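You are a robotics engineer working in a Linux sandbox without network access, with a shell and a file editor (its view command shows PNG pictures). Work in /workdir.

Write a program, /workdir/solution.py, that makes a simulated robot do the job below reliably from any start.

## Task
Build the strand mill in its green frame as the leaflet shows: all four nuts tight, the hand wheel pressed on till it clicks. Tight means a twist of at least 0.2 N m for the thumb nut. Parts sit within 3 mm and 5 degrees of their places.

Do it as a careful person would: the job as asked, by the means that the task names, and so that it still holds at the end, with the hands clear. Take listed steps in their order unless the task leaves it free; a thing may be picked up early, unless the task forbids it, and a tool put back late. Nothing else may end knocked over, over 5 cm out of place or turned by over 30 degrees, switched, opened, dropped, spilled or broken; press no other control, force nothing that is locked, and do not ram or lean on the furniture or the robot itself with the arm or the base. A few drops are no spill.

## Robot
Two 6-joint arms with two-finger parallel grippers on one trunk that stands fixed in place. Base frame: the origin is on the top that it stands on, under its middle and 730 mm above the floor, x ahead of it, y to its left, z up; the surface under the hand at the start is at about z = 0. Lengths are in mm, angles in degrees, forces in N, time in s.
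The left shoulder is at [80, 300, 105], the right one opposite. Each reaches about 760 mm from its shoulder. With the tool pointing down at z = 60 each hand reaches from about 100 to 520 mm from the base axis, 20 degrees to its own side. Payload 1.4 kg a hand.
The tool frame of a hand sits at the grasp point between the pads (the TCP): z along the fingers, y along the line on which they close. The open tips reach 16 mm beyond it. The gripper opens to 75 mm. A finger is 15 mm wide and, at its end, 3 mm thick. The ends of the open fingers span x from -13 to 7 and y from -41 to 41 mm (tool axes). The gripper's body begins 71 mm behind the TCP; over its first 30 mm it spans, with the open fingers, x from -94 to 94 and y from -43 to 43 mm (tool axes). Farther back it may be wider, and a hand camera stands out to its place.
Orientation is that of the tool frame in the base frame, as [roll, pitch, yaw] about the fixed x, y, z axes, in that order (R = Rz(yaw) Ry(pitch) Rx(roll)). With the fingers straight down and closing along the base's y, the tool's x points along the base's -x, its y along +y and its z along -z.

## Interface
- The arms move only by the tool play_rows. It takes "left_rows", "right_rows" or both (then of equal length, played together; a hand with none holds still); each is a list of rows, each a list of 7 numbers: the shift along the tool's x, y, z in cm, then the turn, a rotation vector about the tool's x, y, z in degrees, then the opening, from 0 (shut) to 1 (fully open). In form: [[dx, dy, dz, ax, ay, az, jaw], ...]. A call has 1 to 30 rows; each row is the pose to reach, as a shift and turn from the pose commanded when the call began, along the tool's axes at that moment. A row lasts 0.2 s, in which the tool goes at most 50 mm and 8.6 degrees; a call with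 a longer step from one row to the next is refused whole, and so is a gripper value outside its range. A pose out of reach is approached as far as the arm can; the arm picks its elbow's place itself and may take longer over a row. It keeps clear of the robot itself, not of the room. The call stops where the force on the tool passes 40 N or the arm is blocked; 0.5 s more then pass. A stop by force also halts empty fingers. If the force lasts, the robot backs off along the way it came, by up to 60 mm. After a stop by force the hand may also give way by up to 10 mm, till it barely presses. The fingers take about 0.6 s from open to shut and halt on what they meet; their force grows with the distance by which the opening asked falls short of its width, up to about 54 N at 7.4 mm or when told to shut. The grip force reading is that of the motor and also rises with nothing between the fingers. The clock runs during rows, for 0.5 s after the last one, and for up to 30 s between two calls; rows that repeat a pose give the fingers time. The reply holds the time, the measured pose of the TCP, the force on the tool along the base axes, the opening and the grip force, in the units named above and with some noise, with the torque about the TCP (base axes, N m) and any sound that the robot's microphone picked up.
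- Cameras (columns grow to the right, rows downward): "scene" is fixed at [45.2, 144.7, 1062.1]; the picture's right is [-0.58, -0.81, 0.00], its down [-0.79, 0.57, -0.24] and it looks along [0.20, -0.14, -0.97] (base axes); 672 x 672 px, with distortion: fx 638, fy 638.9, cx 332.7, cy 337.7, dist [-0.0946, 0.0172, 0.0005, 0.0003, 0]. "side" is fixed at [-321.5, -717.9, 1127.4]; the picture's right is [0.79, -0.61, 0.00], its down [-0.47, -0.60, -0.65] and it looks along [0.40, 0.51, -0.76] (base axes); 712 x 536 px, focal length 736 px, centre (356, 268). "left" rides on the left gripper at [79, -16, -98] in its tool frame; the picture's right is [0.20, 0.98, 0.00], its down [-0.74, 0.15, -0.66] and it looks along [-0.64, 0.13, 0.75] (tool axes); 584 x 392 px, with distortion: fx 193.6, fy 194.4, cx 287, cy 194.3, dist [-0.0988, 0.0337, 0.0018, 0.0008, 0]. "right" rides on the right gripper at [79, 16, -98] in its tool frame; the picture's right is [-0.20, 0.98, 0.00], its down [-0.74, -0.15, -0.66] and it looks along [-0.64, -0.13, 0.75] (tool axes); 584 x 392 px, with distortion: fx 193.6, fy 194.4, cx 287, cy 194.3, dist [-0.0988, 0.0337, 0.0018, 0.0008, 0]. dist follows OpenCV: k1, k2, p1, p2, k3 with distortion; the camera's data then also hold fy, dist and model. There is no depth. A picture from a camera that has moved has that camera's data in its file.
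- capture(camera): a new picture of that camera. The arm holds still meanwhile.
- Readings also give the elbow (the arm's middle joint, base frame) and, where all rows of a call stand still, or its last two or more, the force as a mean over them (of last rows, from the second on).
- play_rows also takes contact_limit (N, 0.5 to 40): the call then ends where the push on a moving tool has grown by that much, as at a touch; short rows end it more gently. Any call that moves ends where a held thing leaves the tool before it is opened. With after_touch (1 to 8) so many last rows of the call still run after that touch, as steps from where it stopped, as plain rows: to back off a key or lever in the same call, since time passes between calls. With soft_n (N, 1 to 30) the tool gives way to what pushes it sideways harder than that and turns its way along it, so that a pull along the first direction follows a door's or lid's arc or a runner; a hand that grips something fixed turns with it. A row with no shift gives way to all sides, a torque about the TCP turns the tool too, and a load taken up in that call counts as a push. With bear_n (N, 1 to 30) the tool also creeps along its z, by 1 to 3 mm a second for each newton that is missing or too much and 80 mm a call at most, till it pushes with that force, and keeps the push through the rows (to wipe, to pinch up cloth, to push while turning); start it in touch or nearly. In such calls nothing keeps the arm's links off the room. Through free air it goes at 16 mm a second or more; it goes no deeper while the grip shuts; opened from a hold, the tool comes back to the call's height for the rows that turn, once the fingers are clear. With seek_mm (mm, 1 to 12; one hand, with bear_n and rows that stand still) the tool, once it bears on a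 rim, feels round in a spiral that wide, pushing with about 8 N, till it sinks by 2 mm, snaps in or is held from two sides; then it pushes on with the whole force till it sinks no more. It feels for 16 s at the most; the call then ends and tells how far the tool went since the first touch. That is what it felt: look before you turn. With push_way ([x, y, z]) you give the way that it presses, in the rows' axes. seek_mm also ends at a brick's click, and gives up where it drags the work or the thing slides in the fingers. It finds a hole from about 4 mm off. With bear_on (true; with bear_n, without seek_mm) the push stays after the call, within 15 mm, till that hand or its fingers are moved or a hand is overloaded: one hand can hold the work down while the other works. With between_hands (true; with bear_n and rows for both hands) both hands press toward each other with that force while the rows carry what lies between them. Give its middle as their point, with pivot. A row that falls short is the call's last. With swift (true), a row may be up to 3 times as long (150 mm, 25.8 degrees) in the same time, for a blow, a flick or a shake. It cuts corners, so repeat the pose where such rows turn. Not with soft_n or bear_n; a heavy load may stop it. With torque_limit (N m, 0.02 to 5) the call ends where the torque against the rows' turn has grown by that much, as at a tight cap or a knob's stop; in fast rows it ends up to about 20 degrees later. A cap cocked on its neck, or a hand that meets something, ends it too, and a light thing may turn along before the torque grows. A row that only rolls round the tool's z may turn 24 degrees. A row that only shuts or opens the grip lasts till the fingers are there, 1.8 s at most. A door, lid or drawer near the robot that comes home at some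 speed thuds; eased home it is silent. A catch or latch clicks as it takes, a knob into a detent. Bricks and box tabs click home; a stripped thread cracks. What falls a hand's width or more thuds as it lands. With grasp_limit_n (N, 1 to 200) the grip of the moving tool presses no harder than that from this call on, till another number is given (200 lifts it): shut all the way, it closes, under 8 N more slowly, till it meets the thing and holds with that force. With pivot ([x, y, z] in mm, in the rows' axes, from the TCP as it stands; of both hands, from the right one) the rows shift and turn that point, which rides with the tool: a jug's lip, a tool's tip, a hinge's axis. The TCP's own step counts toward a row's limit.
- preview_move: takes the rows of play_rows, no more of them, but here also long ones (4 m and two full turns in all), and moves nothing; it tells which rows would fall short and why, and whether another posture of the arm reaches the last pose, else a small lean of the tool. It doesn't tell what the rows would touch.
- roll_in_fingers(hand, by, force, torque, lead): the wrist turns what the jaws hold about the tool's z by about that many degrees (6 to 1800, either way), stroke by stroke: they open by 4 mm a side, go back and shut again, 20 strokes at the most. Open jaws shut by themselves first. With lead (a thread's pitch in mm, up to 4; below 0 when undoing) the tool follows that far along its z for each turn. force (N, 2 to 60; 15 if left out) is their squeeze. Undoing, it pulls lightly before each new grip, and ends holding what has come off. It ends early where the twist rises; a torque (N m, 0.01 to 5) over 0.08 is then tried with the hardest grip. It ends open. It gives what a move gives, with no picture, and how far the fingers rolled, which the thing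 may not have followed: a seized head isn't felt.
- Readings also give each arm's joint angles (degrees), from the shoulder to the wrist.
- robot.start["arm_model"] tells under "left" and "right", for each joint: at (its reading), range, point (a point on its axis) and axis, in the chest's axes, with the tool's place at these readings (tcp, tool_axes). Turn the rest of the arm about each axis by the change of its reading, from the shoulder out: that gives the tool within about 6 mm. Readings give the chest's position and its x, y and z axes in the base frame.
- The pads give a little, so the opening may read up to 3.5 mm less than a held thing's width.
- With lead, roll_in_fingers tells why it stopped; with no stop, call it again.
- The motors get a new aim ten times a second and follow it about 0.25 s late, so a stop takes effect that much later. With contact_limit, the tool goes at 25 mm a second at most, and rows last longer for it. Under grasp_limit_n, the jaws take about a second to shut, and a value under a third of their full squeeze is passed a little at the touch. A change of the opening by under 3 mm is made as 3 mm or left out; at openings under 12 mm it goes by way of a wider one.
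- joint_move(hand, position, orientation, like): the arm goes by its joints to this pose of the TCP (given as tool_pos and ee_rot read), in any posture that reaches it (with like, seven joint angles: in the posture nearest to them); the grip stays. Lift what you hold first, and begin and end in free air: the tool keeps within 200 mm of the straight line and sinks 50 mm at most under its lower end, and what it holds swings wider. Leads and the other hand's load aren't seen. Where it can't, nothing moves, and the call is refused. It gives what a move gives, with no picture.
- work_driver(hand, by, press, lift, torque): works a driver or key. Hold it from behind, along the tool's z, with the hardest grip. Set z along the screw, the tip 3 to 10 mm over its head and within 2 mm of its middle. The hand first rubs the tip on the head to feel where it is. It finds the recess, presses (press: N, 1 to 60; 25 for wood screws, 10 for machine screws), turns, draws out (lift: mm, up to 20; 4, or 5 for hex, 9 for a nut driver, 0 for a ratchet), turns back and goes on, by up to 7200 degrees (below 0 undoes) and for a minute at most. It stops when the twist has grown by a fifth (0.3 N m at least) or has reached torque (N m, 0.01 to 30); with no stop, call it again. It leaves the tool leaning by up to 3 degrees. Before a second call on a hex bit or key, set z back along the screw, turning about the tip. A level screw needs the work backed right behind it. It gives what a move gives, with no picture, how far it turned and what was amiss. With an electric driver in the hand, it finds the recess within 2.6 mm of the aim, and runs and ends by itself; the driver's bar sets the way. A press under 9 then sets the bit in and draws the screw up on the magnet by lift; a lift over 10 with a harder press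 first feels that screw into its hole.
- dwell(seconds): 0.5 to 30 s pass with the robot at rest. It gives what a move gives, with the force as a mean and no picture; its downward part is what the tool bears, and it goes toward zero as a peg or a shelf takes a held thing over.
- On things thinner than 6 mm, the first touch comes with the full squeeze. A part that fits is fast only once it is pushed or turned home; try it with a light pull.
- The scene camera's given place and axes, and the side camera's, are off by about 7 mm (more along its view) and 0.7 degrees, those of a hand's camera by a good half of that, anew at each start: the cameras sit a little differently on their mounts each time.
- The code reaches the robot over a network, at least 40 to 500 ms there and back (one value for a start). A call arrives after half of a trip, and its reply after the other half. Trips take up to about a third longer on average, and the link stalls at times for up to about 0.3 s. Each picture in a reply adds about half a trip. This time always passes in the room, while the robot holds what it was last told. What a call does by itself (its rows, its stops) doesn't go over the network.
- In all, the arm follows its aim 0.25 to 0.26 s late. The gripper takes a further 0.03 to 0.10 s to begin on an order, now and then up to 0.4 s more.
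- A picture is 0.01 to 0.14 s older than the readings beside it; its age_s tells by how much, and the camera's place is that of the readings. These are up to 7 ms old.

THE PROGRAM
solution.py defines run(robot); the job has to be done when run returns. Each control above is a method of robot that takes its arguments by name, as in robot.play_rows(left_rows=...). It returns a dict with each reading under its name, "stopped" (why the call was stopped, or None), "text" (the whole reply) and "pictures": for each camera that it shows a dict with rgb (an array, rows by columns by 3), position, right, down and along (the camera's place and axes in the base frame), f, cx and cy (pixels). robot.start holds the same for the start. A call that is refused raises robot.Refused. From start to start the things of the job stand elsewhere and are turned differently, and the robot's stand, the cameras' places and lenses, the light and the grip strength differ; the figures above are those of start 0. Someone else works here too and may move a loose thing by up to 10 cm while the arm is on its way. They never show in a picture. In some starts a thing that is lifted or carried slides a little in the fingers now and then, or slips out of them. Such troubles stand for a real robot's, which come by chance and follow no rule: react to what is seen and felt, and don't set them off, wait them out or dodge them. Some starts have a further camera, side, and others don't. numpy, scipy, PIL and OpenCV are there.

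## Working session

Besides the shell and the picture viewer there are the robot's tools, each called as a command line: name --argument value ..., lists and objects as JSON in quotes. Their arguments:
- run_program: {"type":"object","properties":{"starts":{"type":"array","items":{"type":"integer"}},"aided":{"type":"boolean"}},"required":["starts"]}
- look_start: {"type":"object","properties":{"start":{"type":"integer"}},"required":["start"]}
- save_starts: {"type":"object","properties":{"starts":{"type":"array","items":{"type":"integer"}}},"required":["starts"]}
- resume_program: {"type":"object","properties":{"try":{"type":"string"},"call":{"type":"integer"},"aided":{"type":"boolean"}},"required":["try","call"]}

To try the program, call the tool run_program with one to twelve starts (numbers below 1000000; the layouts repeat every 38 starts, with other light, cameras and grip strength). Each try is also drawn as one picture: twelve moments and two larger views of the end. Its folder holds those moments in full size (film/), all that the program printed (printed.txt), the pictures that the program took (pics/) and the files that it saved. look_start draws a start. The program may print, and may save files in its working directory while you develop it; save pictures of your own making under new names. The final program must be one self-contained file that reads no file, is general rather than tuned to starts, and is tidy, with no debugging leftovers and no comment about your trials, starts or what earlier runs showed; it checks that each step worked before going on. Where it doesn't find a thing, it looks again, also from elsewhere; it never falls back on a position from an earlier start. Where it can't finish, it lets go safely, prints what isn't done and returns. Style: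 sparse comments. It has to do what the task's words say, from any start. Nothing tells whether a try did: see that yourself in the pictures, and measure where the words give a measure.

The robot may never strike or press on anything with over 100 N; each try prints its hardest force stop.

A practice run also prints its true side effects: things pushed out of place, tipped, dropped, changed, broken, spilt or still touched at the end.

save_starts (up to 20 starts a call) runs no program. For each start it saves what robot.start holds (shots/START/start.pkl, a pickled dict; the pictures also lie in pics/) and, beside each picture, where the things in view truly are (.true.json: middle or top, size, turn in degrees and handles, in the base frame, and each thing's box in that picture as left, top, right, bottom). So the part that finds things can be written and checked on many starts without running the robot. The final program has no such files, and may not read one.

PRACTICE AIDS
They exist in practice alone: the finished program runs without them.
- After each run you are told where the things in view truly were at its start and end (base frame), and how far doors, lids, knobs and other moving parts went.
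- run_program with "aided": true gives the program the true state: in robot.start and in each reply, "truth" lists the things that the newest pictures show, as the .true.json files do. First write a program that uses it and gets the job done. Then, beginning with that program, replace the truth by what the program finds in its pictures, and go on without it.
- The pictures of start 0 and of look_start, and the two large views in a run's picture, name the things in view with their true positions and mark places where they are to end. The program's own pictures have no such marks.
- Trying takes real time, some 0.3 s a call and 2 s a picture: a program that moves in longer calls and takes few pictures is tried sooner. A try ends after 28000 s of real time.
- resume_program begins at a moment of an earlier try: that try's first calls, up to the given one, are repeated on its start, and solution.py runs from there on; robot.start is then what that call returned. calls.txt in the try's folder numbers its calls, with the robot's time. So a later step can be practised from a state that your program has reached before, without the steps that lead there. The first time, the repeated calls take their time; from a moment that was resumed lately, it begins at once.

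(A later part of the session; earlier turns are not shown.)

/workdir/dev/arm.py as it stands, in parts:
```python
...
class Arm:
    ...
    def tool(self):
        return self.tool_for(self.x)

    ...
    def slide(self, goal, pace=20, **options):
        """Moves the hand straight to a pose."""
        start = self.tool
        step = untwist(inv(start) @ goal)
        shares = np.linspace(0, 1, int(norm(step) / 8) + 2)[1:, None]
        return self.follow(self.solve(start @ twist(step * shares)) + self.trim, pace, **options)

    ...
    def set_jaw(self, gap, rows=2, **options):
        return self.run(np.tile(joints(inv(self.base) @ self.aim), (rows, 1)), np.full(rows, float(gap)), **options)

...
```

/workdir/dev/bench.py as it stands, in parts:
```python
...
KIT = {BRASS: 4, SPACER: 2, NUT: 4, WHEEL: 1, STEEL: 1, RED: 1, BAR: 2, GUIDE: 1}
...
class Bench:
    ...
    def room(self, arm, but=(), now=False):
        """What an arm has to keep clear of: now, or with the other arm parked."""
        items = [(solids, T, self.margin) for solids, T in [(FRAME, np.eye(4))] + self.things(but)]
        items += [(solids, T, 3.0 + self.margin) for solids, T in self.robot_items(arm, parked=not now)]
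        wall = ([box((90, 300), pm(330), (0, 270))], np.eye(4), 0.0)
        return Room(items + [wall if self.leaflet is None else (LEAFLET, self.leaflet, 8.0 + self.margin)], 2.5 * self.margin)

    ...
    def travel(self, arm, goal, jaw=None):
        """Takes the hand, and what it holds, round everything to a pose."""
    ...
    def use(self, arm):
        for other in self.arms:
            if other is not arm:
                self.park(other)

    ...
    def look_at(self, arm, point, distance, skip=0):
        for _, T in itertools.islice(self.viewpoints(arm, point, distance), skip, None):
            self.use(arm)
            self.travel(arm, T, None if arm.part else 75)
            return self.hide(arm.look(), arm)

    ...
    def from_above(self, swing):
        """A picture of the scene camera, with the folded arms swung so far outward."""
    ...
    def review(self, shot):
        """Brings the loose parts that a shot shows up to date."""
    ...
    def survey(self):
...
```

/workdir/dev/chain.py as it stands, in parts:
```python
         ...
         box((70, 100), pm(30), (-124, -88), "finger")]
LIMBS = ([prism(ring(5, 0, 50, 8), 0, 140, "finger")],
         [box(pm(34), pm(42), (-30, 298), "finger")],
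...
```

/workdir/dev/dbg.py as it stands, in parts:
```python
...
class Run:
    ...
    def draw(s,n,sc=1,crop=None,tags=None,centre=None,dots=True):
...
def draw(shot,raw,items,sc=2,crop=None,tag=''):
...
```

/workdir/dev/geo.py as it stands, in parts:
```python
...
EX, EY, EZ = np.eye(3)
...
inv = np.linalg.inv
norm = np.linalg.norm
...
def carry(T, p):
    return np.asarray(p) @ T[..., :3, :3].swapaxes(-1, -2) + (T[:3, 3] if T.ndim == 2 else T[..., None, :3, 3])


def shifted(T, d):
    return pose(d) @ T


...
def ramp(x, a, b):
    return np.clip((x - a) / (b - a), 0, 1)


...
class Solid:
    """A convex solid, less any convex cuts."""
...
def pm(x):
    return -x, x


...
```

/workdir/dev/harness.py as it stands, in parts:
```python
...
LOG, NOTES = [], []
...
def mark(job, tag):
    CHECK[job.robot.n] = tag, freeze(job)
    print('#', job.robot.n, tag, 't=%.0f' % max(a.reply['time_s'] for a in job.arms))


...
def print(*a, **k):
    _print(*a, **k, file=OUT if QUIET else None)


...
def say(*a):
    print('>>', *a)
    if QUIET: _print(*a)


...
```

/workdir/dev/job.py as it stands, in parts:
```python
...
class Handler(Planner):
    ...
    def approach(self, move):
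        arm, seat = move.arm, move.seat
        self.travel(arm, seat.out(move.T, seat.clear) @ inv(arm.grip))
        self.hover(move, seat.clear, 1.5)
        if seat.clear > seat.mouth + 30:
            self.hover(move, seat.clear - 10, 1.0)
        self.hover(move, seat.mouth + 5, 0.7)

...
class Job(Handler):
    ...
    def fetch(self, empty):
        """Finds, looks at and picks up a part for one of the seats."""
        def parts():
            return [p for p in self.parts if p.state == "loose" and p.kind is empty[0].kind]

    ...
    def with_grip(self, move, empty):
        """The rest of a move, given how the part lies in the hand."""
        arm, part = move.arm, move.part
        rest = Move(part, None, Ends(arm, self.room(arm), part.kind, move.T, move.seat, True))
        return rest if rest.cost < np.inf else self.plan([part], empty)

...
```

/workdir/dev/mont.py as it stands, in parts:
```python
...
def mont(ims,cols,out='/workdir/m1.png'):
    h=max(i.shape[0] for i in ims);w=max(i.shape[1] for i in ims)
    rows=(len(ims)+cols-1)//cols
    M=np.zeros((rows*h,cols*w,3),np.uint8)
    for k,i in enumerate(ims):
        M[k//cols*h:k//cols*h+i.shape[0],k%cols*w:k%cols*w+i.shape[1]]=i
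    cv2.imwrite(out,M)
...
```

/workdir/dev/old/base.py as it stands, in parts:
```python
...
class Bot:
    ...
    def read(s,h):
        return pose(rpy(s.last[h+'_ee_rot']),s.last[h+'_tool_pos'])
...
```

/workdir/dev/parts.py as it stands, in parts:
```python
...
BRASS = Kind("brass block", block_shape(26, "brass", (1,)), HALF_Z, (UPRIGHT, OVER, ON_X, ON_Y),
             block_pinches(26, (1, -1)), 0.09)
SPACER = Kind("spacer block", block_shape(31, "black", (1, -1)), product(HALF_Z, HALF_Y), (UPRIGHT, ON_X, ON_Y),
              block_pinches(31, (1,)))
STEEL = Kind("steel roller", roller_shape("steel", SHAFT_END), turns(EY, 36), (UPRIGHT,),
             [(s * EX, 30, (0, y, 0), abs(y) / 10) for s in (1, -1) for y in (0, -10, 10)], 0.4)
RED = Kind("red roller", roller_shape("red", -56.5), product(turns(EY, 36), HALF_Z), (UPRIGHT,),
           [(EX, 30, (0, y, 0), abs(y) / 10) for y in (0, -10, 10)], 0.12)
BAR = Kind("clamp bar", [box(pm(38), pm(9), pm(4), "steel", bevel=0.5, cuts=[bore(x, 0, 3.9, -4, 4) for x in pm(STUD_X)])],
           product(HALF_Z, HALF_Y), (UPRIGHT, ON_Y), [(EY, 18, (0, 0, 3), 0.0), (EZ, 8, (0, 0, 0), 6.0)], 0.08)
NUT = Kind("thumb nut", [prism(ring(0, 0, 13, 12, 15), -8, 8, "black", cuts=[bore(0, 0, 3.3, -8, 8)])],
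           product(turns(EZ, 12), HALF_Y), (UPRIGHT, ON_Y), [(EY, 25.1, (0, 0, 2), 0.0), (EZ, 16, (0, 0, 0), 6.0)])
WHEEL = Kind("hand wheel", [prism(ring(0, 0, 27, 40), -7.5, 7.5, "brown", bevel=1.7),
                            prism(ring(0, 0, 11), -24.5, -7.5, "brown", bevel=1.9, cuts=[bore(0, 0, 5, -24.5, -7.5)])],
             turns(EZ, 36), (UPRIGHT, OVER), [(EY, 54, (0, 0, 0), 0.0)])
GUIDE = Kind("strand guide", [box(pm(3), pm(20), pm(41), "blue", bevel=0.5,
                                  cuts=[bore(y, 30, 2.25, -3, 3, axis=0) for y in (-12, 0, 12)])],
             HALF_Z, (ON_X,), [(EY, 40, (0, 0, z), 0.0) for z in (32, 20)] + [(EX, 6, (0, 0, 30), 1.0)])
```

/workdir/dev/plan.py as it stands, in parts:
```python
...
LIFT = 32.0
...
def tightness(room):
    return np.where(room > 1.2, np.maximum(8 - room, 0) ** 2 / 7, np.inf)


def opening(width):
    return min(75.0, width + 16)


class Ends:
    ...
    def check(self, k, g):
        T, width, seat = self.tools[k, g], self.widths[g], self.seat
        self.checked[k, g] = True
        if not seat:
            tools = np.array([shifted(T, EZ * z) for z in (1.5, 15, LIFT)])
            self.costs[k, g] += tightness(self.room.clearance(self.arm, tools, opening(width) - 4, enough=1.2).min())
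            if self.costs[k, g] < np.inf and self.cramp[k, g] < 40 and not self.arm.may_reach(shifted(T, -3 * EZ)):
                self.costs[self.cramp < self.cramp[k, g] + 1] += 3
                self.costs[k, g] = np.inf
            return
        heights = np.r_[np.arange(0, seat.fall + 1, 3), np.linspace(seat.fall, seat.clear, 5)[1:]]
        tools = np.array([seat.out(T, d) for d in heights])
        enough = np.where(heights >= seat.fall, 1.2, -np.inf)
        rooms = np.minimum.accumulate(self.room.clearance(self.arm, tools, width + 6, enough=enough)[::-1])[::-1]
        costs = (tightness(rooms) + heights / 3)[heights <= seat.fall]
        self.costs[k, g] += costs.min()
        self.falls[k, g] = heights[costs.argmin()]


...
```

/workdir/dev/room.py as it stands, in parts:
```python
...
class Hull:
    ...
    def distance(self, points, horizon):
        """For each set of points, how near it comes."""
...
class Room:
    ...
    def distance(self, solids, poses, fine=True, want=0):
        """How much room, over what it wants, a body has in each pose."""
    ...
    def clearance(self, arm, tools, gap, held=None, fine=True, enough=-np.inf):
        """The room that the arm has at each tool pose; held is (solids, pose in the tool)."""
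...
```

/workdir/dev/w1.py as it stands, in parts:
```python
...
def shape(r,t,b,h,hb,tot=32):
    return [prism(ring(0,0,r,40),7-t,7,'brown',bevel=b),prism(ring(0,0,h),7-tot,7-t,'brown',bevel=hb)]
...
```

```bash
cd /workdir/dev; cat harness.py build.py x1.py dbg.py show.py lib.py; ls ../runs; ls ../runs/023*
```

```text
# ================================================================ DEV HARNESS
import pickle, io, time, traceback, base64, zlib
np.set_printoptions(precision=2, suppress=True, linewidth=200)
LOG, NOTES = [], []
NPIC = [0]


def _named():
    out = {}
    for n, v in globals().items():
        if isinstance(v, (Kind, type)) and getattr(v, '__module__', None) == Kind.__module__ or n in ('FRAME', 'CRADLE', 'RACK', 'STAND', 'LEAFLET'):
            out[n] = v
        if isinstance(v, Kind):
            out[n + '.solids'] = v.solids
    for k, h in enumerate(HOLDERS):
        out['H%d' % k] = h
    return out


def freeze(obj):
    names = {id(v): n for n, v in _named().items()}
    class P(pickle.Pickler):
        def persistent_id(s, o):
            if isinstance(o, Logged): return 'robot'
            if isinstance(o, Shot): return 'none'
            return names.get(id(o))
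    f = io.BytesIO(); P(f).dump(obj); return f.getvalue()


def thaw(data, robot=None):
    names = _named(); names['robot'] = robot; names['none'] = None
    class U(pickle.Unpickler):
        def persistent_load(s, n): return names[n]
    return U(io.BytesIO(data)).load()


class Logged:
    def __init__(s, robot, first=0):
        s.r, s.start, s.Refused, s.n = robot, robot.start, robot.Refused, first
        LOG.append((first, 'start', {}, s.slim(robot.start)))

    def slim(s, r):
        r = dict(r)
        r['pictures'] = {c: dict(p, rgb=cv2.imencode('.png', np.asarray(p['rgb']))[1]) for c, p in r['pictures'].items()}
        return r

    def __getattr__(s, name):
        def call(**k):
            s.n += 1
            r = getattr(s.r, name)(**k)
            LOG.append((s.n, name, k, s.slim(r)))
            if r.get('stopped'): (print if 'torque_limit' in k else say)('!stopped', s.n, r['stopped'][:100])
            if r.get('heard'): say('!sound', s.n, r['heard'])
            return r
        return call


CHECK = {}


def mark(job, tag):
    CHECK[job.robot.n] = tag, freeze(job)
    print('#', job.robot.n, tag, 't=%.0f' % max(a.reply['time_s'] for a in job.arms))


def NOTE(tag, shot, fit):
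    o = fit.outline
    if len(o.points) and hasattr(o, 'trust'):
        NOTES.append((getattr(shot, 'n', LOG[-1][0]), tag, shot.pixels(carry(fit.T, o.points)).astype(np.float32), o.trust.astype(np.float16), o.miss(shot, fit.T).astype(np.float16), fit.T))


def TRUE(job, arm, name, near, shoot=True):
    """true pose of the named thing nearest to a mill point, in mill axes"""
    if shoot: arm.look()
    ts = LOG[-1][3].get('truth') or []
    for r in [LOG[-1][3]] + [l[3] for l in LOG]:
        for t in r.get('truth') or []:
            if 'frame' in t['name']: job.__dict__.setdefault('_frame', t)
    best = None
    F = job.__dict__.get('_F')
    if F is None: return None
    for t in ts:
        if name in t['name']:
            p = carry(inv(F), t['centre'])
            if best is None or norm(p - near) < norm(best[0] - near): best = p, t['yaw'], t['tilt'], {k: v for k, v in t.items() if k not in ('name', 'centre', 'size', 'yaw', 'tilt', 'foot_top_z', 'box')}
    return best


_run = globals().get('run')


_print = print
OUT = io.StringIO()


def print(*a, **k):
    _print(*a, **k, file=OUT if QUIET else None)


QUIET = False


def say(*a):
    print('>>', *a)
    if QUIET: _print(*a)


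def run(robot):
    global QUIET
    QUIET = True
    t0 = time.process_time()
    robot = Logged(robot, RESUME[0] if RESUME else 0)
    try:
        if RESUME:
            job = thaw(zlib.decompress(base64.b64decode(RESUME[1])), robot)
            experiment(job)
        elif 'experiment' in globals():
            experiment(Job(robot))
        else:
            _run(robot)
    except Exception:
        print(traceback.format_exc()); say(robot.n, traceback.format_exc()[-260:])
    say('calls', robot.n, 'cpu %.0f' % (time.process_time() - t0))
    open('out.txt', 'w').write(OUT.getvalue())
    pickle.dump((LOG, NOTES, CHECK), open('log.pkl', 'wb'))
"""build.py [final] [exp.py] [run start call]"""
import sys,re,pickle,glob,base64,zlib
MODS=['geo','see','parts','chain','room','find','arm','bench','plan','job']
a=sys.argv[1:]
src=''.join(open(f'/workdir/dev/{m}.py').read() for m in MODS)
if a[:1]==['final']:
    src='\n'.join(l for l in src.split('\n') if not l.rstrip().endswith('#D'))
else:
    src+=open('/workdir/dev/harness.py').read()
    if a and a[0].endswith('.py'): src+='\n'+open(a.pop(0)).read()
    res=None
    if a:
        run,st,call=a
        ck=pickle.load(open(glob.glob(f'/workdir/runs/{int(run):03d}_start{st}*/log.pkl')[0],'rb'))[2][int(call)]
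        print('resume at',ck[0]);res=(int(call),base64.b64encode(zlib.compress(ck[1])).decode())
    src+=f'\nRESUME = {res!r}\n'
compile(src,'s','exec');open('/workdir/solution.py','w').write(src);print(src.count('\n'),'lines')
def experiment(job):
    if not RESUME:
        job.survey()
        mark(job,'surveyed')
    try:
        job.build()
    finally:
        say('placed',sum(bool(s.part) for st in job.steps for s in st))
    job.use(None)
import pickle,glob,json,sys,time
from mont import mont,label
np.set_printoptions(precision=2,suppress=True,linewidth=200)
class Run:
    def __init__(s,run,st=''):
        s.dir=sorted(glob.glob(f'/workdir/runs/{int(run):03d}_start{st}' if st!='' else f'/workdir/runs/{int(run):03d}_*')+glob.glob(f'/workdir/runs/{int(run):03d}_start{st}_*'))[0]
        log,s.notes,s.check=pickle.load(open(s.dir+'/log.pkl','rb'))
        s.log={n:(name,k,r) for n,name,k,r in log}
    def pic(s,n,cam=None):
        ps=s.log[n][2]['pictures'];p=ps[cam] if cam else list(ps.values())[0]
        return dict(p,rgb=cv2.imdecode(p['rgb'],cv2.IMREAD_UNCHANGED))
    def pics(s,a=1,b=1e9): return [n for n,(name,k,r) in s.log.items() if r['pictures'] and a<=n<=b]
    def job(s,n): return thaw(s.check[n][1])
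    def draw(s,n,sc=1,crop=None,tags=None,centre=None,dots=True):
        im=cv2.resize(s.pic(n)['rgb'][...,::-1],None,fx=sc,fy=sc,interpolation=cv2.INTER_CUBIC);allp=[];names=[]
        last={}
        for m,tag,uv,tr,ms,T in s.notes:
            if m==n and (tags is None or any(t in tag for t in tags)): last[tag]=uv,tr,ms
        for tag,(uv,tr,ms) in last.items():
            if 'frame' not in tag or len(last)==1: allp.append(uv)
            names.append(tag)
            for p,t,m in zip((uv+.5)*sc-.5,tr,ms):
                col=(255,0,0) if t<.03 else (0,0,255) if abs(m)>1 else (0,255,255)
                if dots:cv2.circle(im,tuple(int(x) for x in p*16),9,col,-1,cv2.LINE_AA,4)
        if crop:
            w,h=(crop,crop) if np.isscalar(crop) else crop
            if centre is not None:c=np.array(centre)*sc
            elif allp:p=np.vstack(allp);c=(p.min(0)+p.max(0))/2*sc
            else:c=np.array(im.shape[1::-1])/2
            x=int(np.clip(c[0]-w//2,0,max(0,im.shape[1]-w)));y=int(np.clip(c[1]-h//2,0,max(0,im.shape[0]-h)))
            im=im[y:y+h,x:x+w]
        return label(im,f'{n} '+','.join(names))
def readT(r,h):
    return pose(r[h+'_tool_pos'],Rotation.from_euler('xyz',r[h+'_ee_rot'],degrees=True).as_matrix())
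def draw(shot,raw,items,sc=2,crop=None,tag=''):
    im=cv2.resize(raw[...,::-1],None,fx=sc,fy=sc,interpolation=cv2.INTER_CUBIC)
    allp=[]
    for o,T in items:
        uv=shot.pixels(carry(T,o.points));allp.append(uv)
        tr=getattr(o,'trust',np.ones(len(uv)));ms=o.miss(shot,T) if hasattr(o,'found') else 0*tr
        for p,t,m in zip((uv+.5)*sc-.5,tr,ms):
            col=(255,0,0) if t<.03 else (0,0,255) if abs(m)>1 else (0,255,255)
            cv2.circle(im,tuple(int(x) for x in p*16),10,col,-1,cv2.LINE_AA,4)
    if crop:
        p=np.vstack(allp);c=((p.min(0)+p.max(0))/2*sc).astype(int) if len(p) else shot.size*sc//2
        x=int(np.clip(c[0]-crop//2,0,max(0,im.shape[1]-crop)));y=int(np.clip(c[1]-crop//2,0,max(0,im.shape[0]-crop)))
        im=im[y:y+crop,x:x+crop]
    return label(im,tag)
"""show.py run start cols scale crop(WxH|0) n1 n2 | a-b ... [raw]"""
exec(open('/workdir/dev/lib.py').read())
a=sys.argv[1:];raw='raw' in a
if raw:a.remove('raw')
R=Run(a[0],a[1]);ns=[]
for x in a[5:]:
    ns+=R.pics(*map(int,x.split('-'))) if '-' in x else [int(x)]
crop=None if a[4]=='0' else tuple(map(int,a[4].split('x'))) if 'x' in a[4] else int(a[4])
mont([R.draw(n,float(a[3]),crop,dots=not raw) for n in ns],int(a[2]));print(ns)
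for _f in ['geo','see','parts','chain','room','find','arm','bench','plan','job','harness','dbg']:
    exec(compile(open(f'/workdir/dev/{_f}.py').read(),_f,'exec'))
003_start1
004_start4
005_start4
006_start1
006_start12
006_start8
007_start1
008_start0
008_start3
009_start0
009_start2
010_start2
011_start0
011_start10
011_start13
011_start2
011_start20
011_start5
011_start7
011_start9
012_start0
013_start0
013_start4
013_start5
014_start0
015_start0
016_start0
017_start0
018_start0
019_start0
020_start0
021_start0
022_start0
023_start1
023_start2
023_start3
023_start4
023_start5
023_start6
023_start7
023_start8
../runs/023_start1:
calls.txt
film
film.png
log.pkl
out.txt
pics
printed.txt
solution.py

../runs/023_start2:
calls.txt
film
film.png
log.pkl
out.txt
pics
printed.txt
solution.py

../runs/023_start3:
calls.txt
film
film.png
log.pkl
out.txt
pics
printed.txt
solution.py

../runs/023_start4:
calls.txt
film
film.png
log.pkl
out.txt
pics
printed.txt
solution.py

../runs/023_start5:
calls.txt
film
film.png
log.pkl
out.txt
pics
printed.txt
solution.py

../runs/023_start6:
calls.txt
film
film.png
log.pkl
out.txt
pics
printed.txt
solution.py

../runs/023_start7:
calls.txt
film
film.png
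log.pkl
out.txt
pics
printed.txt
solution.py

../runs/023_start8:
calls.txt
film
film.png
log.pkl
out.txt
pics
printed.txt
solution.py
```

View /workdir/start0/pics/000_scene.png

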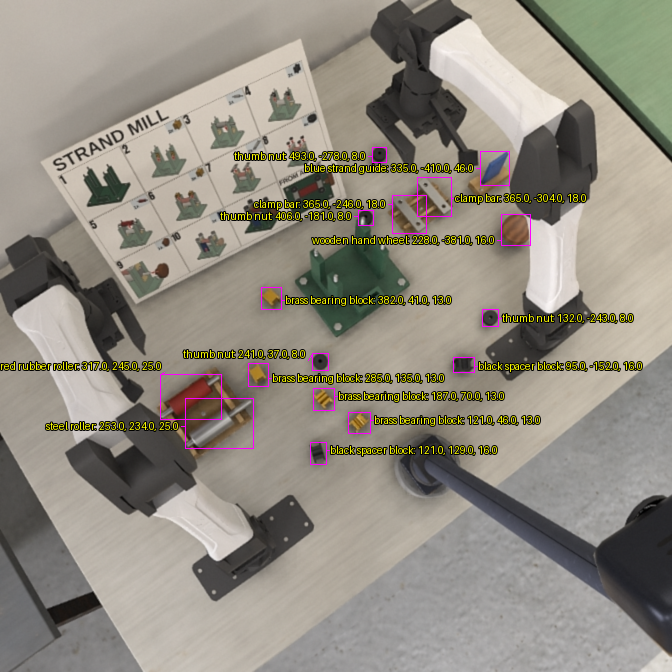

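```bash
cd /workdir/runs; for s in 1 2 3; do echo "== $s"; grep -E "^  check|felt" 023_start$s/out.txt | cut -c1-90 | awk '/felt/{n=$1" "$2" "$3} /check/{print n, $0}'; done | cut -c1-90; tail -n 3 023_start1/calls.txt | cut -c1-200
```

```text
== 1
lower left brass   check 0.41 n23 [-0.03  0.47 -1.14] 57
lower right brass   check 0.53 n32 [-0.04 -0.35 -0.77] 122
steel roller left   check 0.49 n49 [ 0.28  0.03 -0.84] 154
right spacer block   check 0.72 n24 [-0.02 -0.11 -0.52] 189
left spacer block   check 0.64 n20 [-0.03 -0.02 -1.14] 248
red roller left   check 0.75 n116 [-0.13 -0.81 -1.77] 281
upper left brass   check 0.71 n45 [ 0.1  -0.32 -1.45] 315
upper right brass   check 0.68 n59 [ 0.03  0.15 -1.6 ] 343
right clamp bar   check 0.40 n50 [ 0.15 -0.56 -0.04] 370
left clamp bar   check 0.42 n67 [ 0.07  0.62 -0.63] 406
back left thumb   check 0.65 n74 [-0.13 -0.15  0.37] 436
back left thumb   check 0.78 n56 [-0.02 -0.42 -0.11] 514
front right thumb   check 0.59 n63 [ 0.08 -0.08  0.13] 550
front right thumb   check 0.72 n71 [ 0.11 -0.12  0.08] 626
back right thumb   check 0.66 n78 [-0.48  0.02  0.56] 659
back right thumb   check 0.58 n52 [-0.26 -0.48 -0.34] 736
front left thumb   check 0.69 n74 [ 0.05 -0.19  0.42] 820
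front left thumb   check 0.69 n65 [ 0.32 -0.28  0.18] 897
== 2
lower left brass   check 0.57 n36 [-0.08 -0.41 -0.92] 56
lower right brass   check 0.55 n21 [-0.07 -0.58 -0.47] 131
steel roller left   check 0.65 n86 [-0.03 -0.92 -0.2 ] 165
right spacer block   check 0.69 n46 [-0.07 -0.22 -0.68] 198
left spacer block   check 0.81 n57 [-0.05 -0.04 -0.88] 227
red roller left   check 0.70 n109 [ 0.1  -0.67 -0.64] 258
upper right brass   check 0.74 n48 [-0.03 -0.28 -1.09] 286
upper left brass   check 0.57 n52 [ 0.2  -0.48 -1.6 ] 316
right clamp bar   check 0.34 n42 [ 0.34 -0.09 -0.43] 347
left clamp bar   check 0.43 n62 [ 0.15 -0.02 -0.63] 376
front right thumb   check 0.66 n72 [ 0.3  -0.08  0.24] 421
front right thumb   check 0.56 n53 [ 0.26 -0.22  0.11] 497
back right thumb   check 0.65 n72 [ 0.16 -0.07 -0.  ] 528
back right thumb   check 0.82 n74 [-0.03 -0.1   0.23] 606
front left thumb   check 0.50 n58 [0.03 0.15 0.14] 638
front left thumb   check 0.65 n64 [-0.01  0.05 -0.09] 715
back left thumb   check 0.33 n37 [ 0.5  0.2 -0. ] 749
back left thumb   check 0.59 n67 [ 0.06 -0.29  0.1 ] 829
== 3
lower right brass   check 0.32 n19 [-0.05  0.36 -0.92] 64
lower left brass   check 0.62 n35 [-0.02  0.1  -0.36] 96
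steel roller left   check 0.76 n97 [ 0.13 -0.26 -2.72] 130
right spacer block   check 0.53 n35 [-0.02 -0.08 -0.52] 164
left spacer block   check 0.62 n41 [-0.03  0.09  0.82] 241
red roller left   check 0.57 n94 [ 0.39  0.2  -1.34] 269
upper right brass   check 0.58 n47 [ 0.02 -0.2  -0.92] 301
909 1771.3 s play_rows
910 1771.5 s capture
911 1775.0 s play_rows
```

```bash
cd /workdir/dev; cat > t1.py <<'E'
exec(open('/workdir/dev/lib.py').read())
ims=[R.draw(n,1.3,0,dots=False) for R,n in ((Run(23,3),307),(Run(23,4),122),(Run(23,4),124),(Run(23,2),833))]
mont(ims,2)
E
python3 t1.py; cat mont.py; ls ../shots | wc -l
```

```text
import sys,cv2,numpy as np
def mont(ims,cols,out='/workdir/m1.png'):
    h=max(i.shape[0] for i in ims);w=max(i.shape[1] for i in ims)
    rows=(len(ims)+cols-1)//cols
    M=np.zeros((rows*h,cols*w,3),np.uint8)
    for k,i in enumerate(ims):
        M[k//cols*h:k//cols*h+i.shape[0],k%cols*w:k%cols*w+i.shape[1]]=i
    cv2.imwrite(out,M)
def label(i,t):
    i=np.ascontiguousarray(i);cv2.putText(i,str(t),(3,14),cv2.FONT_HERSHEY_SIMPLEX,.5,(0,0,0),3);cv2.putText(i,str(t),(3,14),cv2.FONT_HERSHEY_SIMPLEX,.5,(0,255,255),1);return i
if __name__=='__main__':
    cols=int(sys.argv[1]);sc=float(sys.argv[2])
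    mont([label(cv2.resize(cv2.imread(f),None,fx=sc,fy=sc,interpolation=cv2.INTER_CUBIC),f.split('/')[-1]) for f in sys.argv[3:]],cols)
39
```

View /workdir/m1.png

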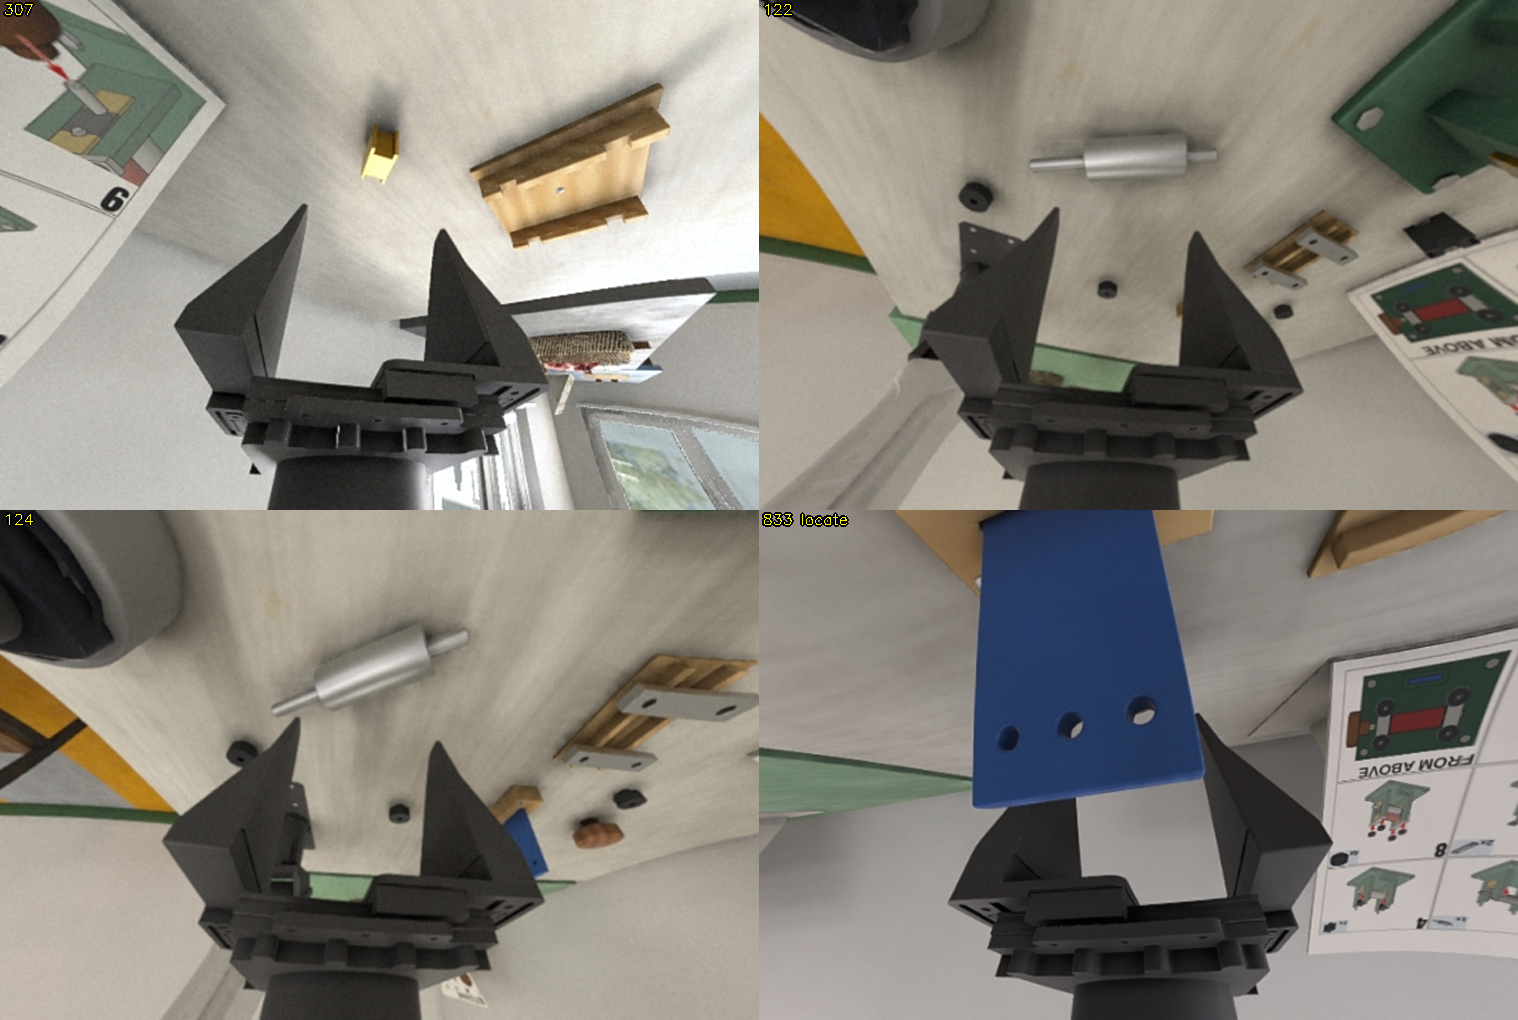

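```bash
cd /workdir/dev; cat > t1.py <<'E'
exec(open('/workdir/dev/lib.py').read())
R=Run(23,5)
for t in R.log[0][2]['truth']: print({k:v for k,v in t.items() if k!='box'})
for st,n in ((1,911),(5,209),(8,254)):
    R=Run(23,st);name,k,r=R.log[n];print(st,{a:np.shape(b) for a,b in k.items()},r['text'][:420])
E
python3 t1.py; cat p1.py; tail -n 12 ../runs/023_start5/printed.txt | cut -c1-300
```

```text
{'name': 'brass bearing block', 'centre': [162.0, 188.0, 13.0], 'size': [19.0, 29.0, 26.0], 'yaw': -76.0, 'tilt': 0, 'foot_top_z': [0.0, 26.0]}
{'name': 'black spacer block', 'centre': [429.0, -55.0, 16.0], 'size': [19.0, 29.0, 31.0], 'yaw': 8.0, 'tilt': 0, 'foot_top_z': [0.0, 31.0]}
{'name': 'brass bearing block', 'centre': [410.0, 230.0, 13.0], 'size': [19.0, 29.0, 26.0], 'yaw': -71.0, 'tilt': 180, 'foot_top_z': [0.0, 26.0]}
{'name': 'brass bearing block', 'centre': [393.0, 320.0, 13.0], 'size': [19.0, 29.0, 26.0], 'yaw': 120.0, 'tilt': 0, 'foot_top_z': [0.0, 26.0]}
{'name': 'black spacer block', 'centre': [214.0, 34.0, 16.0], 'size': [19.0, 29.0, 31.0], 'yaw': -168.0, 'tilt': 0, 'foot_top_z': [0.0, 31.0]}
{'name': 'brass bearing block', 'centre': [263.0, 269.0, 13.0], 'size': [19.0, 29.0, 26.0], 'yaw': -128.0, 'tilt': 180, 'foot_top_z': [0.0, 26.0]}
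{'name': 'steel roller', 'centre': [253.0, 384.0, 25.0], 'size': [30.0, 30.0, 135.0], 'yaw': 0.0, 'tilt': 90, 'foot_top_z': [7.0, 43.0]}
{'name': 'red rubber roller', 'centre': [317.0, 395.0, 25.0], 'size': [30.0, 30.0, 114.0], 'yaw': 0.0, 'tilt': 90, 'foot_top_z': [7.0, 43.0]}
{'name': 'clamp bar', 'centre': [365.0, -96.0, 18.0], 'size': [18.0, 76.0, 8.0], 'yaw': -90.0, 'tilt': 0, 'foot_top_z': [14.0, 22.0]}
{'name': 'clamp bar', 'centre': [365.0, -154.0, 18.0], 'size': [18.0, 76.0, 8.0], 'yaw': -90.0, 'tilt': 0, 'foot_top_z': [14.0, 22.0]}
{'name': 'blue strand guide', 'centre': [335.0, -260.0, 46.0], 'size': [40.0, 6.0, 82.0], 'yaw': -90.0, 'tilt': 0, 'foot_top_z': [5.0, 87.0]}
{'name': 'thumb nut', 'centre': [451.0, -208.0, 8.0], 'size': [26.0, 26.0, 16.0], 'yaw': -44.0, 'tilt': 0, 'foot_top_z': [0.0, 16.0]}
{'name': 'thumb nut', 'centre': [298.0, -348.0, 8.0], 'size': [26.0, 26.0, 16.0], 'yaw': 6.0, 'tilt': 0, 'foot_top_z': [0.0, 16.0]}
{'name': 'thumb nut', 'centre': [259.0, -227.0, 8.0], 'size': [26.0, 26.0, 16.0], 'yaw': 45.0, 'tilt': 0, 'foot_top_z': [0.0, 16.0]}
{'name': 'thumb nut', 'centre': [185.0, 92.0, 8.0], 'size': [26.0, 26.0, 16.0], 'yaw': -119.0, 'tilt': 0, 'foot_top_z': [0.0, 16.0]}
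{'name': 'wooden hand wheel', 'centre': [248.0, -71.0, 16.0], 'size': [54.0, 54.0, 32.0], 'yaw': 91.0, 'tilt': 0, 'foot_top_z': [0.0, 32.0]}
1 {'right_rows': (30, 7)} time_s: 1775.0
left_tool_pos: [146.6, 466.4, 326.6]
left_ee_rot: [178.4, 51.4, -120.3]
left_ft_force: [0.5, -0.5, -1.0]
left_wrist_torque: [0.03, -0.02, 0.01]
left_finger_gap: 38.5
left_finger_force: 0.0
left_joint angles: [-62.8, -36.2, 0.0, 90.1, 74.6, 89.1, -2.0]
left_elbow: [-1.8, 178.9, 318.2]
right_tool_pos: [251.7, -189.2, 187.5]
right_ee_rot: [-179.3, 25.8, -111.1]
right_ft_force: [-1.6, 0.0, -2.4]
right_wris
5 {'left_rows': (4, 7)} time_s: 357.5
left_tool_pos: [317.4, 392.6, 64.6]
left_ee_rot: [179.6, 24.2, -91.4]
left_ft_force: [-0.7, 0.2, -0.2]
left_wrist_torque: [-0.01, -0.01, 0.05]
left_finger_gap: 0.0
left_finger_force: 43.0
left_joint angles: [-14.1, -1.6, 0.0, 119.4, 55.8, 113.4, 73.3]
left_elbow: [72.0, 303.2, 369.1]
right_tool_pos: [144.1, -466.6, 324.3]
right_ee_rot: [-178.1, 49.8, 118.5]
right_ft_force: [0.3, 0.1, 0.4]
right_wrist_to
8 {'left_rows': (29, 7)} time_s: 367.6
left_tool_pos: [390.6, 147.6, 121.1]
left_ee_rot: [-176.8, 29.1, -167.4]
left_ft_force: [0.1, 0.1, -2.3]
left_wrist_torque: [0.0, -0.07, -0.04]
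left_finger_gap: 0.0
left_finger_force: 38.1
left_joint angles: [28.0, 4.8, 0.0, 101.9, 48.3, 105.9, 36.2]
left_elbow: [97.0, 279.8, 367.8]
right_tool_pos: [153.3, -465.8, 310.0]
right_ee_rot: [176.4, 46.2, 114.5]
right_ft_force: [0.1, -0.5, -0.3]
right_wrist_to
exec(open('/workdir/dev/lib.py').read())
import f2,io,contextlib
class FakeRobot:
    def preview_move(s,**k):return {'text':''}
KN={'brass':BRASS,'spacer':SPACER,'steel':STEEL,'red':RED,'clamp':BAR,'nut':NUT,'wheel':WHEEL,'guide':GUIDE}
def truthM(th):
    g=[t for t in th if 'guide' in t['name']][0]
    return flat(*g['centre'][:2],0,g['yaw']+90)@flat(0,320)
def true_parts(th,Mt):
    out=[]
    for x in th:
        k=[v for n,v in KN.items() if n in x['name']]
        if not k:continue
        k=k[0];c=carry(inv(Mt),np.array(x['centre']));yaw=x['yaw']+90-heading(Mt)
        if k in(STEEL,RED):T=pose((c[0],335,25))
        elif k is WHEEL:T=flat(c[0],c[1],25)
        else:T=flat(*c,yaw)@pose(R=rot(OVER if x['tilt']>120 else UPRIGHT))
        out.append(Part(k,T))
    return out
def fake(n):
    r=FakeRobot();r.start=pickle.load(open(f'../shots/{n}/start.pkl','rb'))
    with contextlib.redirect_stdout(io.StringIO()):b=Job(r)
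    th=f2.truth(n);Mt=truthM(th);b.margin=0
    for a in b.arms:a.origin=inv(Mt)@a.base;a.q=a.parked
    b.parts=true_parts(th,Mt);b.leaflet=f2.R[n][2] if n!=6 else flat(160,0)
    b.holders={HOLDERS[0]:flat(-50,335),HOLDERS[1]:flat(0,-320),HOLDERS[2]:flat(30,-185)}
    return b
if __name__=='__main__':
  for n in map(int,sys.argv[1:]) if sys.argv[1:] else f2.R:
    b=fake(n);o=[];t=time.time()
    for step in b.steps:
        for _ in range(10):
            empty=[s for s in step if not s.part]
            if not empty:break
            parts=[p for p in b.parts if p.state=='loose' and p.kind is step[0].kind]
            if not parts:o.append('none');break
            m=b.plan(parts,empty)
            if m.cost==np.inf:o.append(step[0].kind.name[:3]+':----');break
            o.append('%s%s:%s%.0f'%('' if m.seat else '>',m.part.kind.name[:3],m.arm.name[0].upper(),m.cost)+('/%d'%m.fall if m.fall else ''))
            m.part.T=m.T
            if m.seat:m.seat.part=m.part;m.part.state='placed'
    print(n,*o,'%.0fs'%(time.time()-t),flush=True)
peck left spacer block [ 0.13 -0.27  0.  ] -3.2 150
!stopped 209 stopped in row 4 (left hand): the held thing left the tool; the commanded pose is now the measured o
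placed 5
209 "solution.py", line 903, in run
    raise Trouble(f"the {self.name} arm was stopped: {self.reply['stopped']}")
<run_path>.Trouble: the left arm was stopped: stopped in row 4 (left hand): the held thing left the tool; the commanded pose is now the measured one

calls 209 cpu 17
```

```bash
cd /workdir/dev; python3 - <<'E'
import re
s=open('harness.py').read()
s=s.replace("""            s.n += 1
            r = getattr(s.r, name)(**k)
""","""            if name == 'play_rows' and INJECT:
                r = s.inject(k)
                if r: return r
            s.n += 1
            r = getattr(s.r, name)(**k)
""")
s=s.replace("""    def __getattr__(s, name):
""","""    def inject(s, k):
        key = [a for a in k if a.endswith('_rows')][0]
        rows = np.array(k[key])
        if rows[-1, 6] > 0 or 'torque_limit' in k or np.abs(rows[:, :6]).max() < 0.8: return
        if INJECT[0] >= len(rows):
            INJECT[0] -= len(rows); return
        at = INJECT.pop(0); keep = INJECT[:]; INJECT.clear()
        gap = [l[3] for l in LOG if key[:-5] + '_finger_gap' in l[3]][-1][key[:-5] + '_finger_gap']
        rows = np.vstack([rows, [rows[-1]] * 3])[:min(at + 3, 27)]; at = len(rows) - 3
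        rows[at:, 6] = min(1, (gap + 9) / 75)
        rows = np.vstack([rows, [rows[-1]] * 3])
        s.play_rows(**{key: rows.tolist()})
        r = s.play_rows(**{key: [[0] * 7] * 3})
        say('injected slip', s.n, 'gap', r[key[:-5] + '_finger_gap'], r[key[:-5] + '_tool_pos'])
        INJECT[:] = keep
        return dict(r, stopped='injected: the held thing left the tool')

    def __getattr__(s, name):
""")
s=s.replace("NPIC = [0]","INJECT = []")
open('harness.py','w').write(s)

s=open('plan.py').read()
s=s.replace("""            self.costs[k, g] += tightness(self.room.clearance(self.arm, tools, opening(width) - 4, enough=1.2).min())
""","""            self.costs[k, g] += tightness(self.room.clearance(self.arm, tools, opening(width) - 4, enough=1.2).min())
            self.costs[k, g] += 20 * ramp(self.room.distance(SIGHT_LINE, tools).min(), 4, -1)
""")
open('plan.py','w').write(s)
s=open('chain.py').read()
s=s.replace("LIMBS = (","SIGHT_LINE = [Solid([(x, y, z) for x, w, z in ((75, 16, -92), (20, 3, -10), (19, 3, -12)) for y in pm(w)], \"finger\")]\nLIMBS = (")
open('chain.py','w').write(s)
E
cat > x4.py <<'E'
def things(job):
    return LOG[-1][3].get('truth') or []
def experiment(job):
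    job.survey()
    rng=np.random.default_rng(int(abs(job.arms[0].origin[0,3])*100))
    WORD={BRASS:'brass',SPACER:'spacer',STEEL:'steel',RED:'red',BAR:'clamp',NUT:'nut',WHEEL:'wheel',GUIDE:'guide'}
    job.use(None);job.from_above(62);mark(job,'ref')
    for k in (8,5,5,7,3,1,6,6,0,2):
        step=job.steps[k];kind=step[0].kind
        INJECT[:]=[int(rng.choice([2,3,5,7,9,11,14,17,21,26,32]))]
        before=[t['centre'] for l in LOG for t in l[3].get('truth') or [] if WORD[kind] in t['name']]
        try:
            move=job.with_grip(job.fetch(step),step)
            if move.seat: job.approach(move)
            else: job.travel(move.arm,shifted(move.T,EZ*LIFT)@inv(move.arm.grip))
            INJECT[:]=[0];move.arm.slide(shifted(move.arm.tool,EZ*10))
        except Trouble as e:
            print('trouble',e)
        INJECT.clear()
        arm=[a for a in job.arms if a.part]
        try:
            if not arm:
                for a in job.arms:
                    if abs(a.q-a.parked).max()>10:
                        a.set_jaw(min(75,a.gap+10));a.slide(shifted(a.tool,EZ*30))
                job.use(None);job.review(job.from_above(62));say('no drop',kind.name);continue
            arm=arm[0];job.parts.remove(arm.part);arm.part=None;KIT[kind]-=1
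            at=arm.tool[:3,3];n0=job.robot.n
            arm.slide(shifted(arm.tool,EZ*30));arm.set_jaw(75)
            job.use(None);job.from_above(62);n1=job.robot.n
            new=[t for t in things(job) if WORD[kind] in t['name']]
            M=arm.origin@inv(arm.base)
            fresh=[t for t in new if all(norm(np.subtract(t['centre'],b))>1.5 for b in before)]
            new=sorted(fresh or new,key=lambda t:norm(carry(M,t['centre'])[:2]-at[:2]))
            p=carry(M,new[0]['centre']) if new else np.r_[at[:2],10]
            ns=[n1];mark(job,'scene')
            for dist,skip in ((190,0),(190,10),(150,3)):
                if job.look_at(arm,p,dist,skip) is not None: ns.append(job.robot.n);mark(job,'view')
            job.mirages.append(p[:2])
            say('DROP',WORD[kind],'from',at.round(),'to',p.round(),new and (new[0]['tilt'],new[0]['foot_top_z']),ns)
            NOTES.append((-1,'drop',WORD[kind],new[:1],ns,(arm.name,at,p)))
        except Trouble as e:
            say('trouble',e)
    job.use(None)
E
python3 build.py x4.py
```

```text
1997 lines
```

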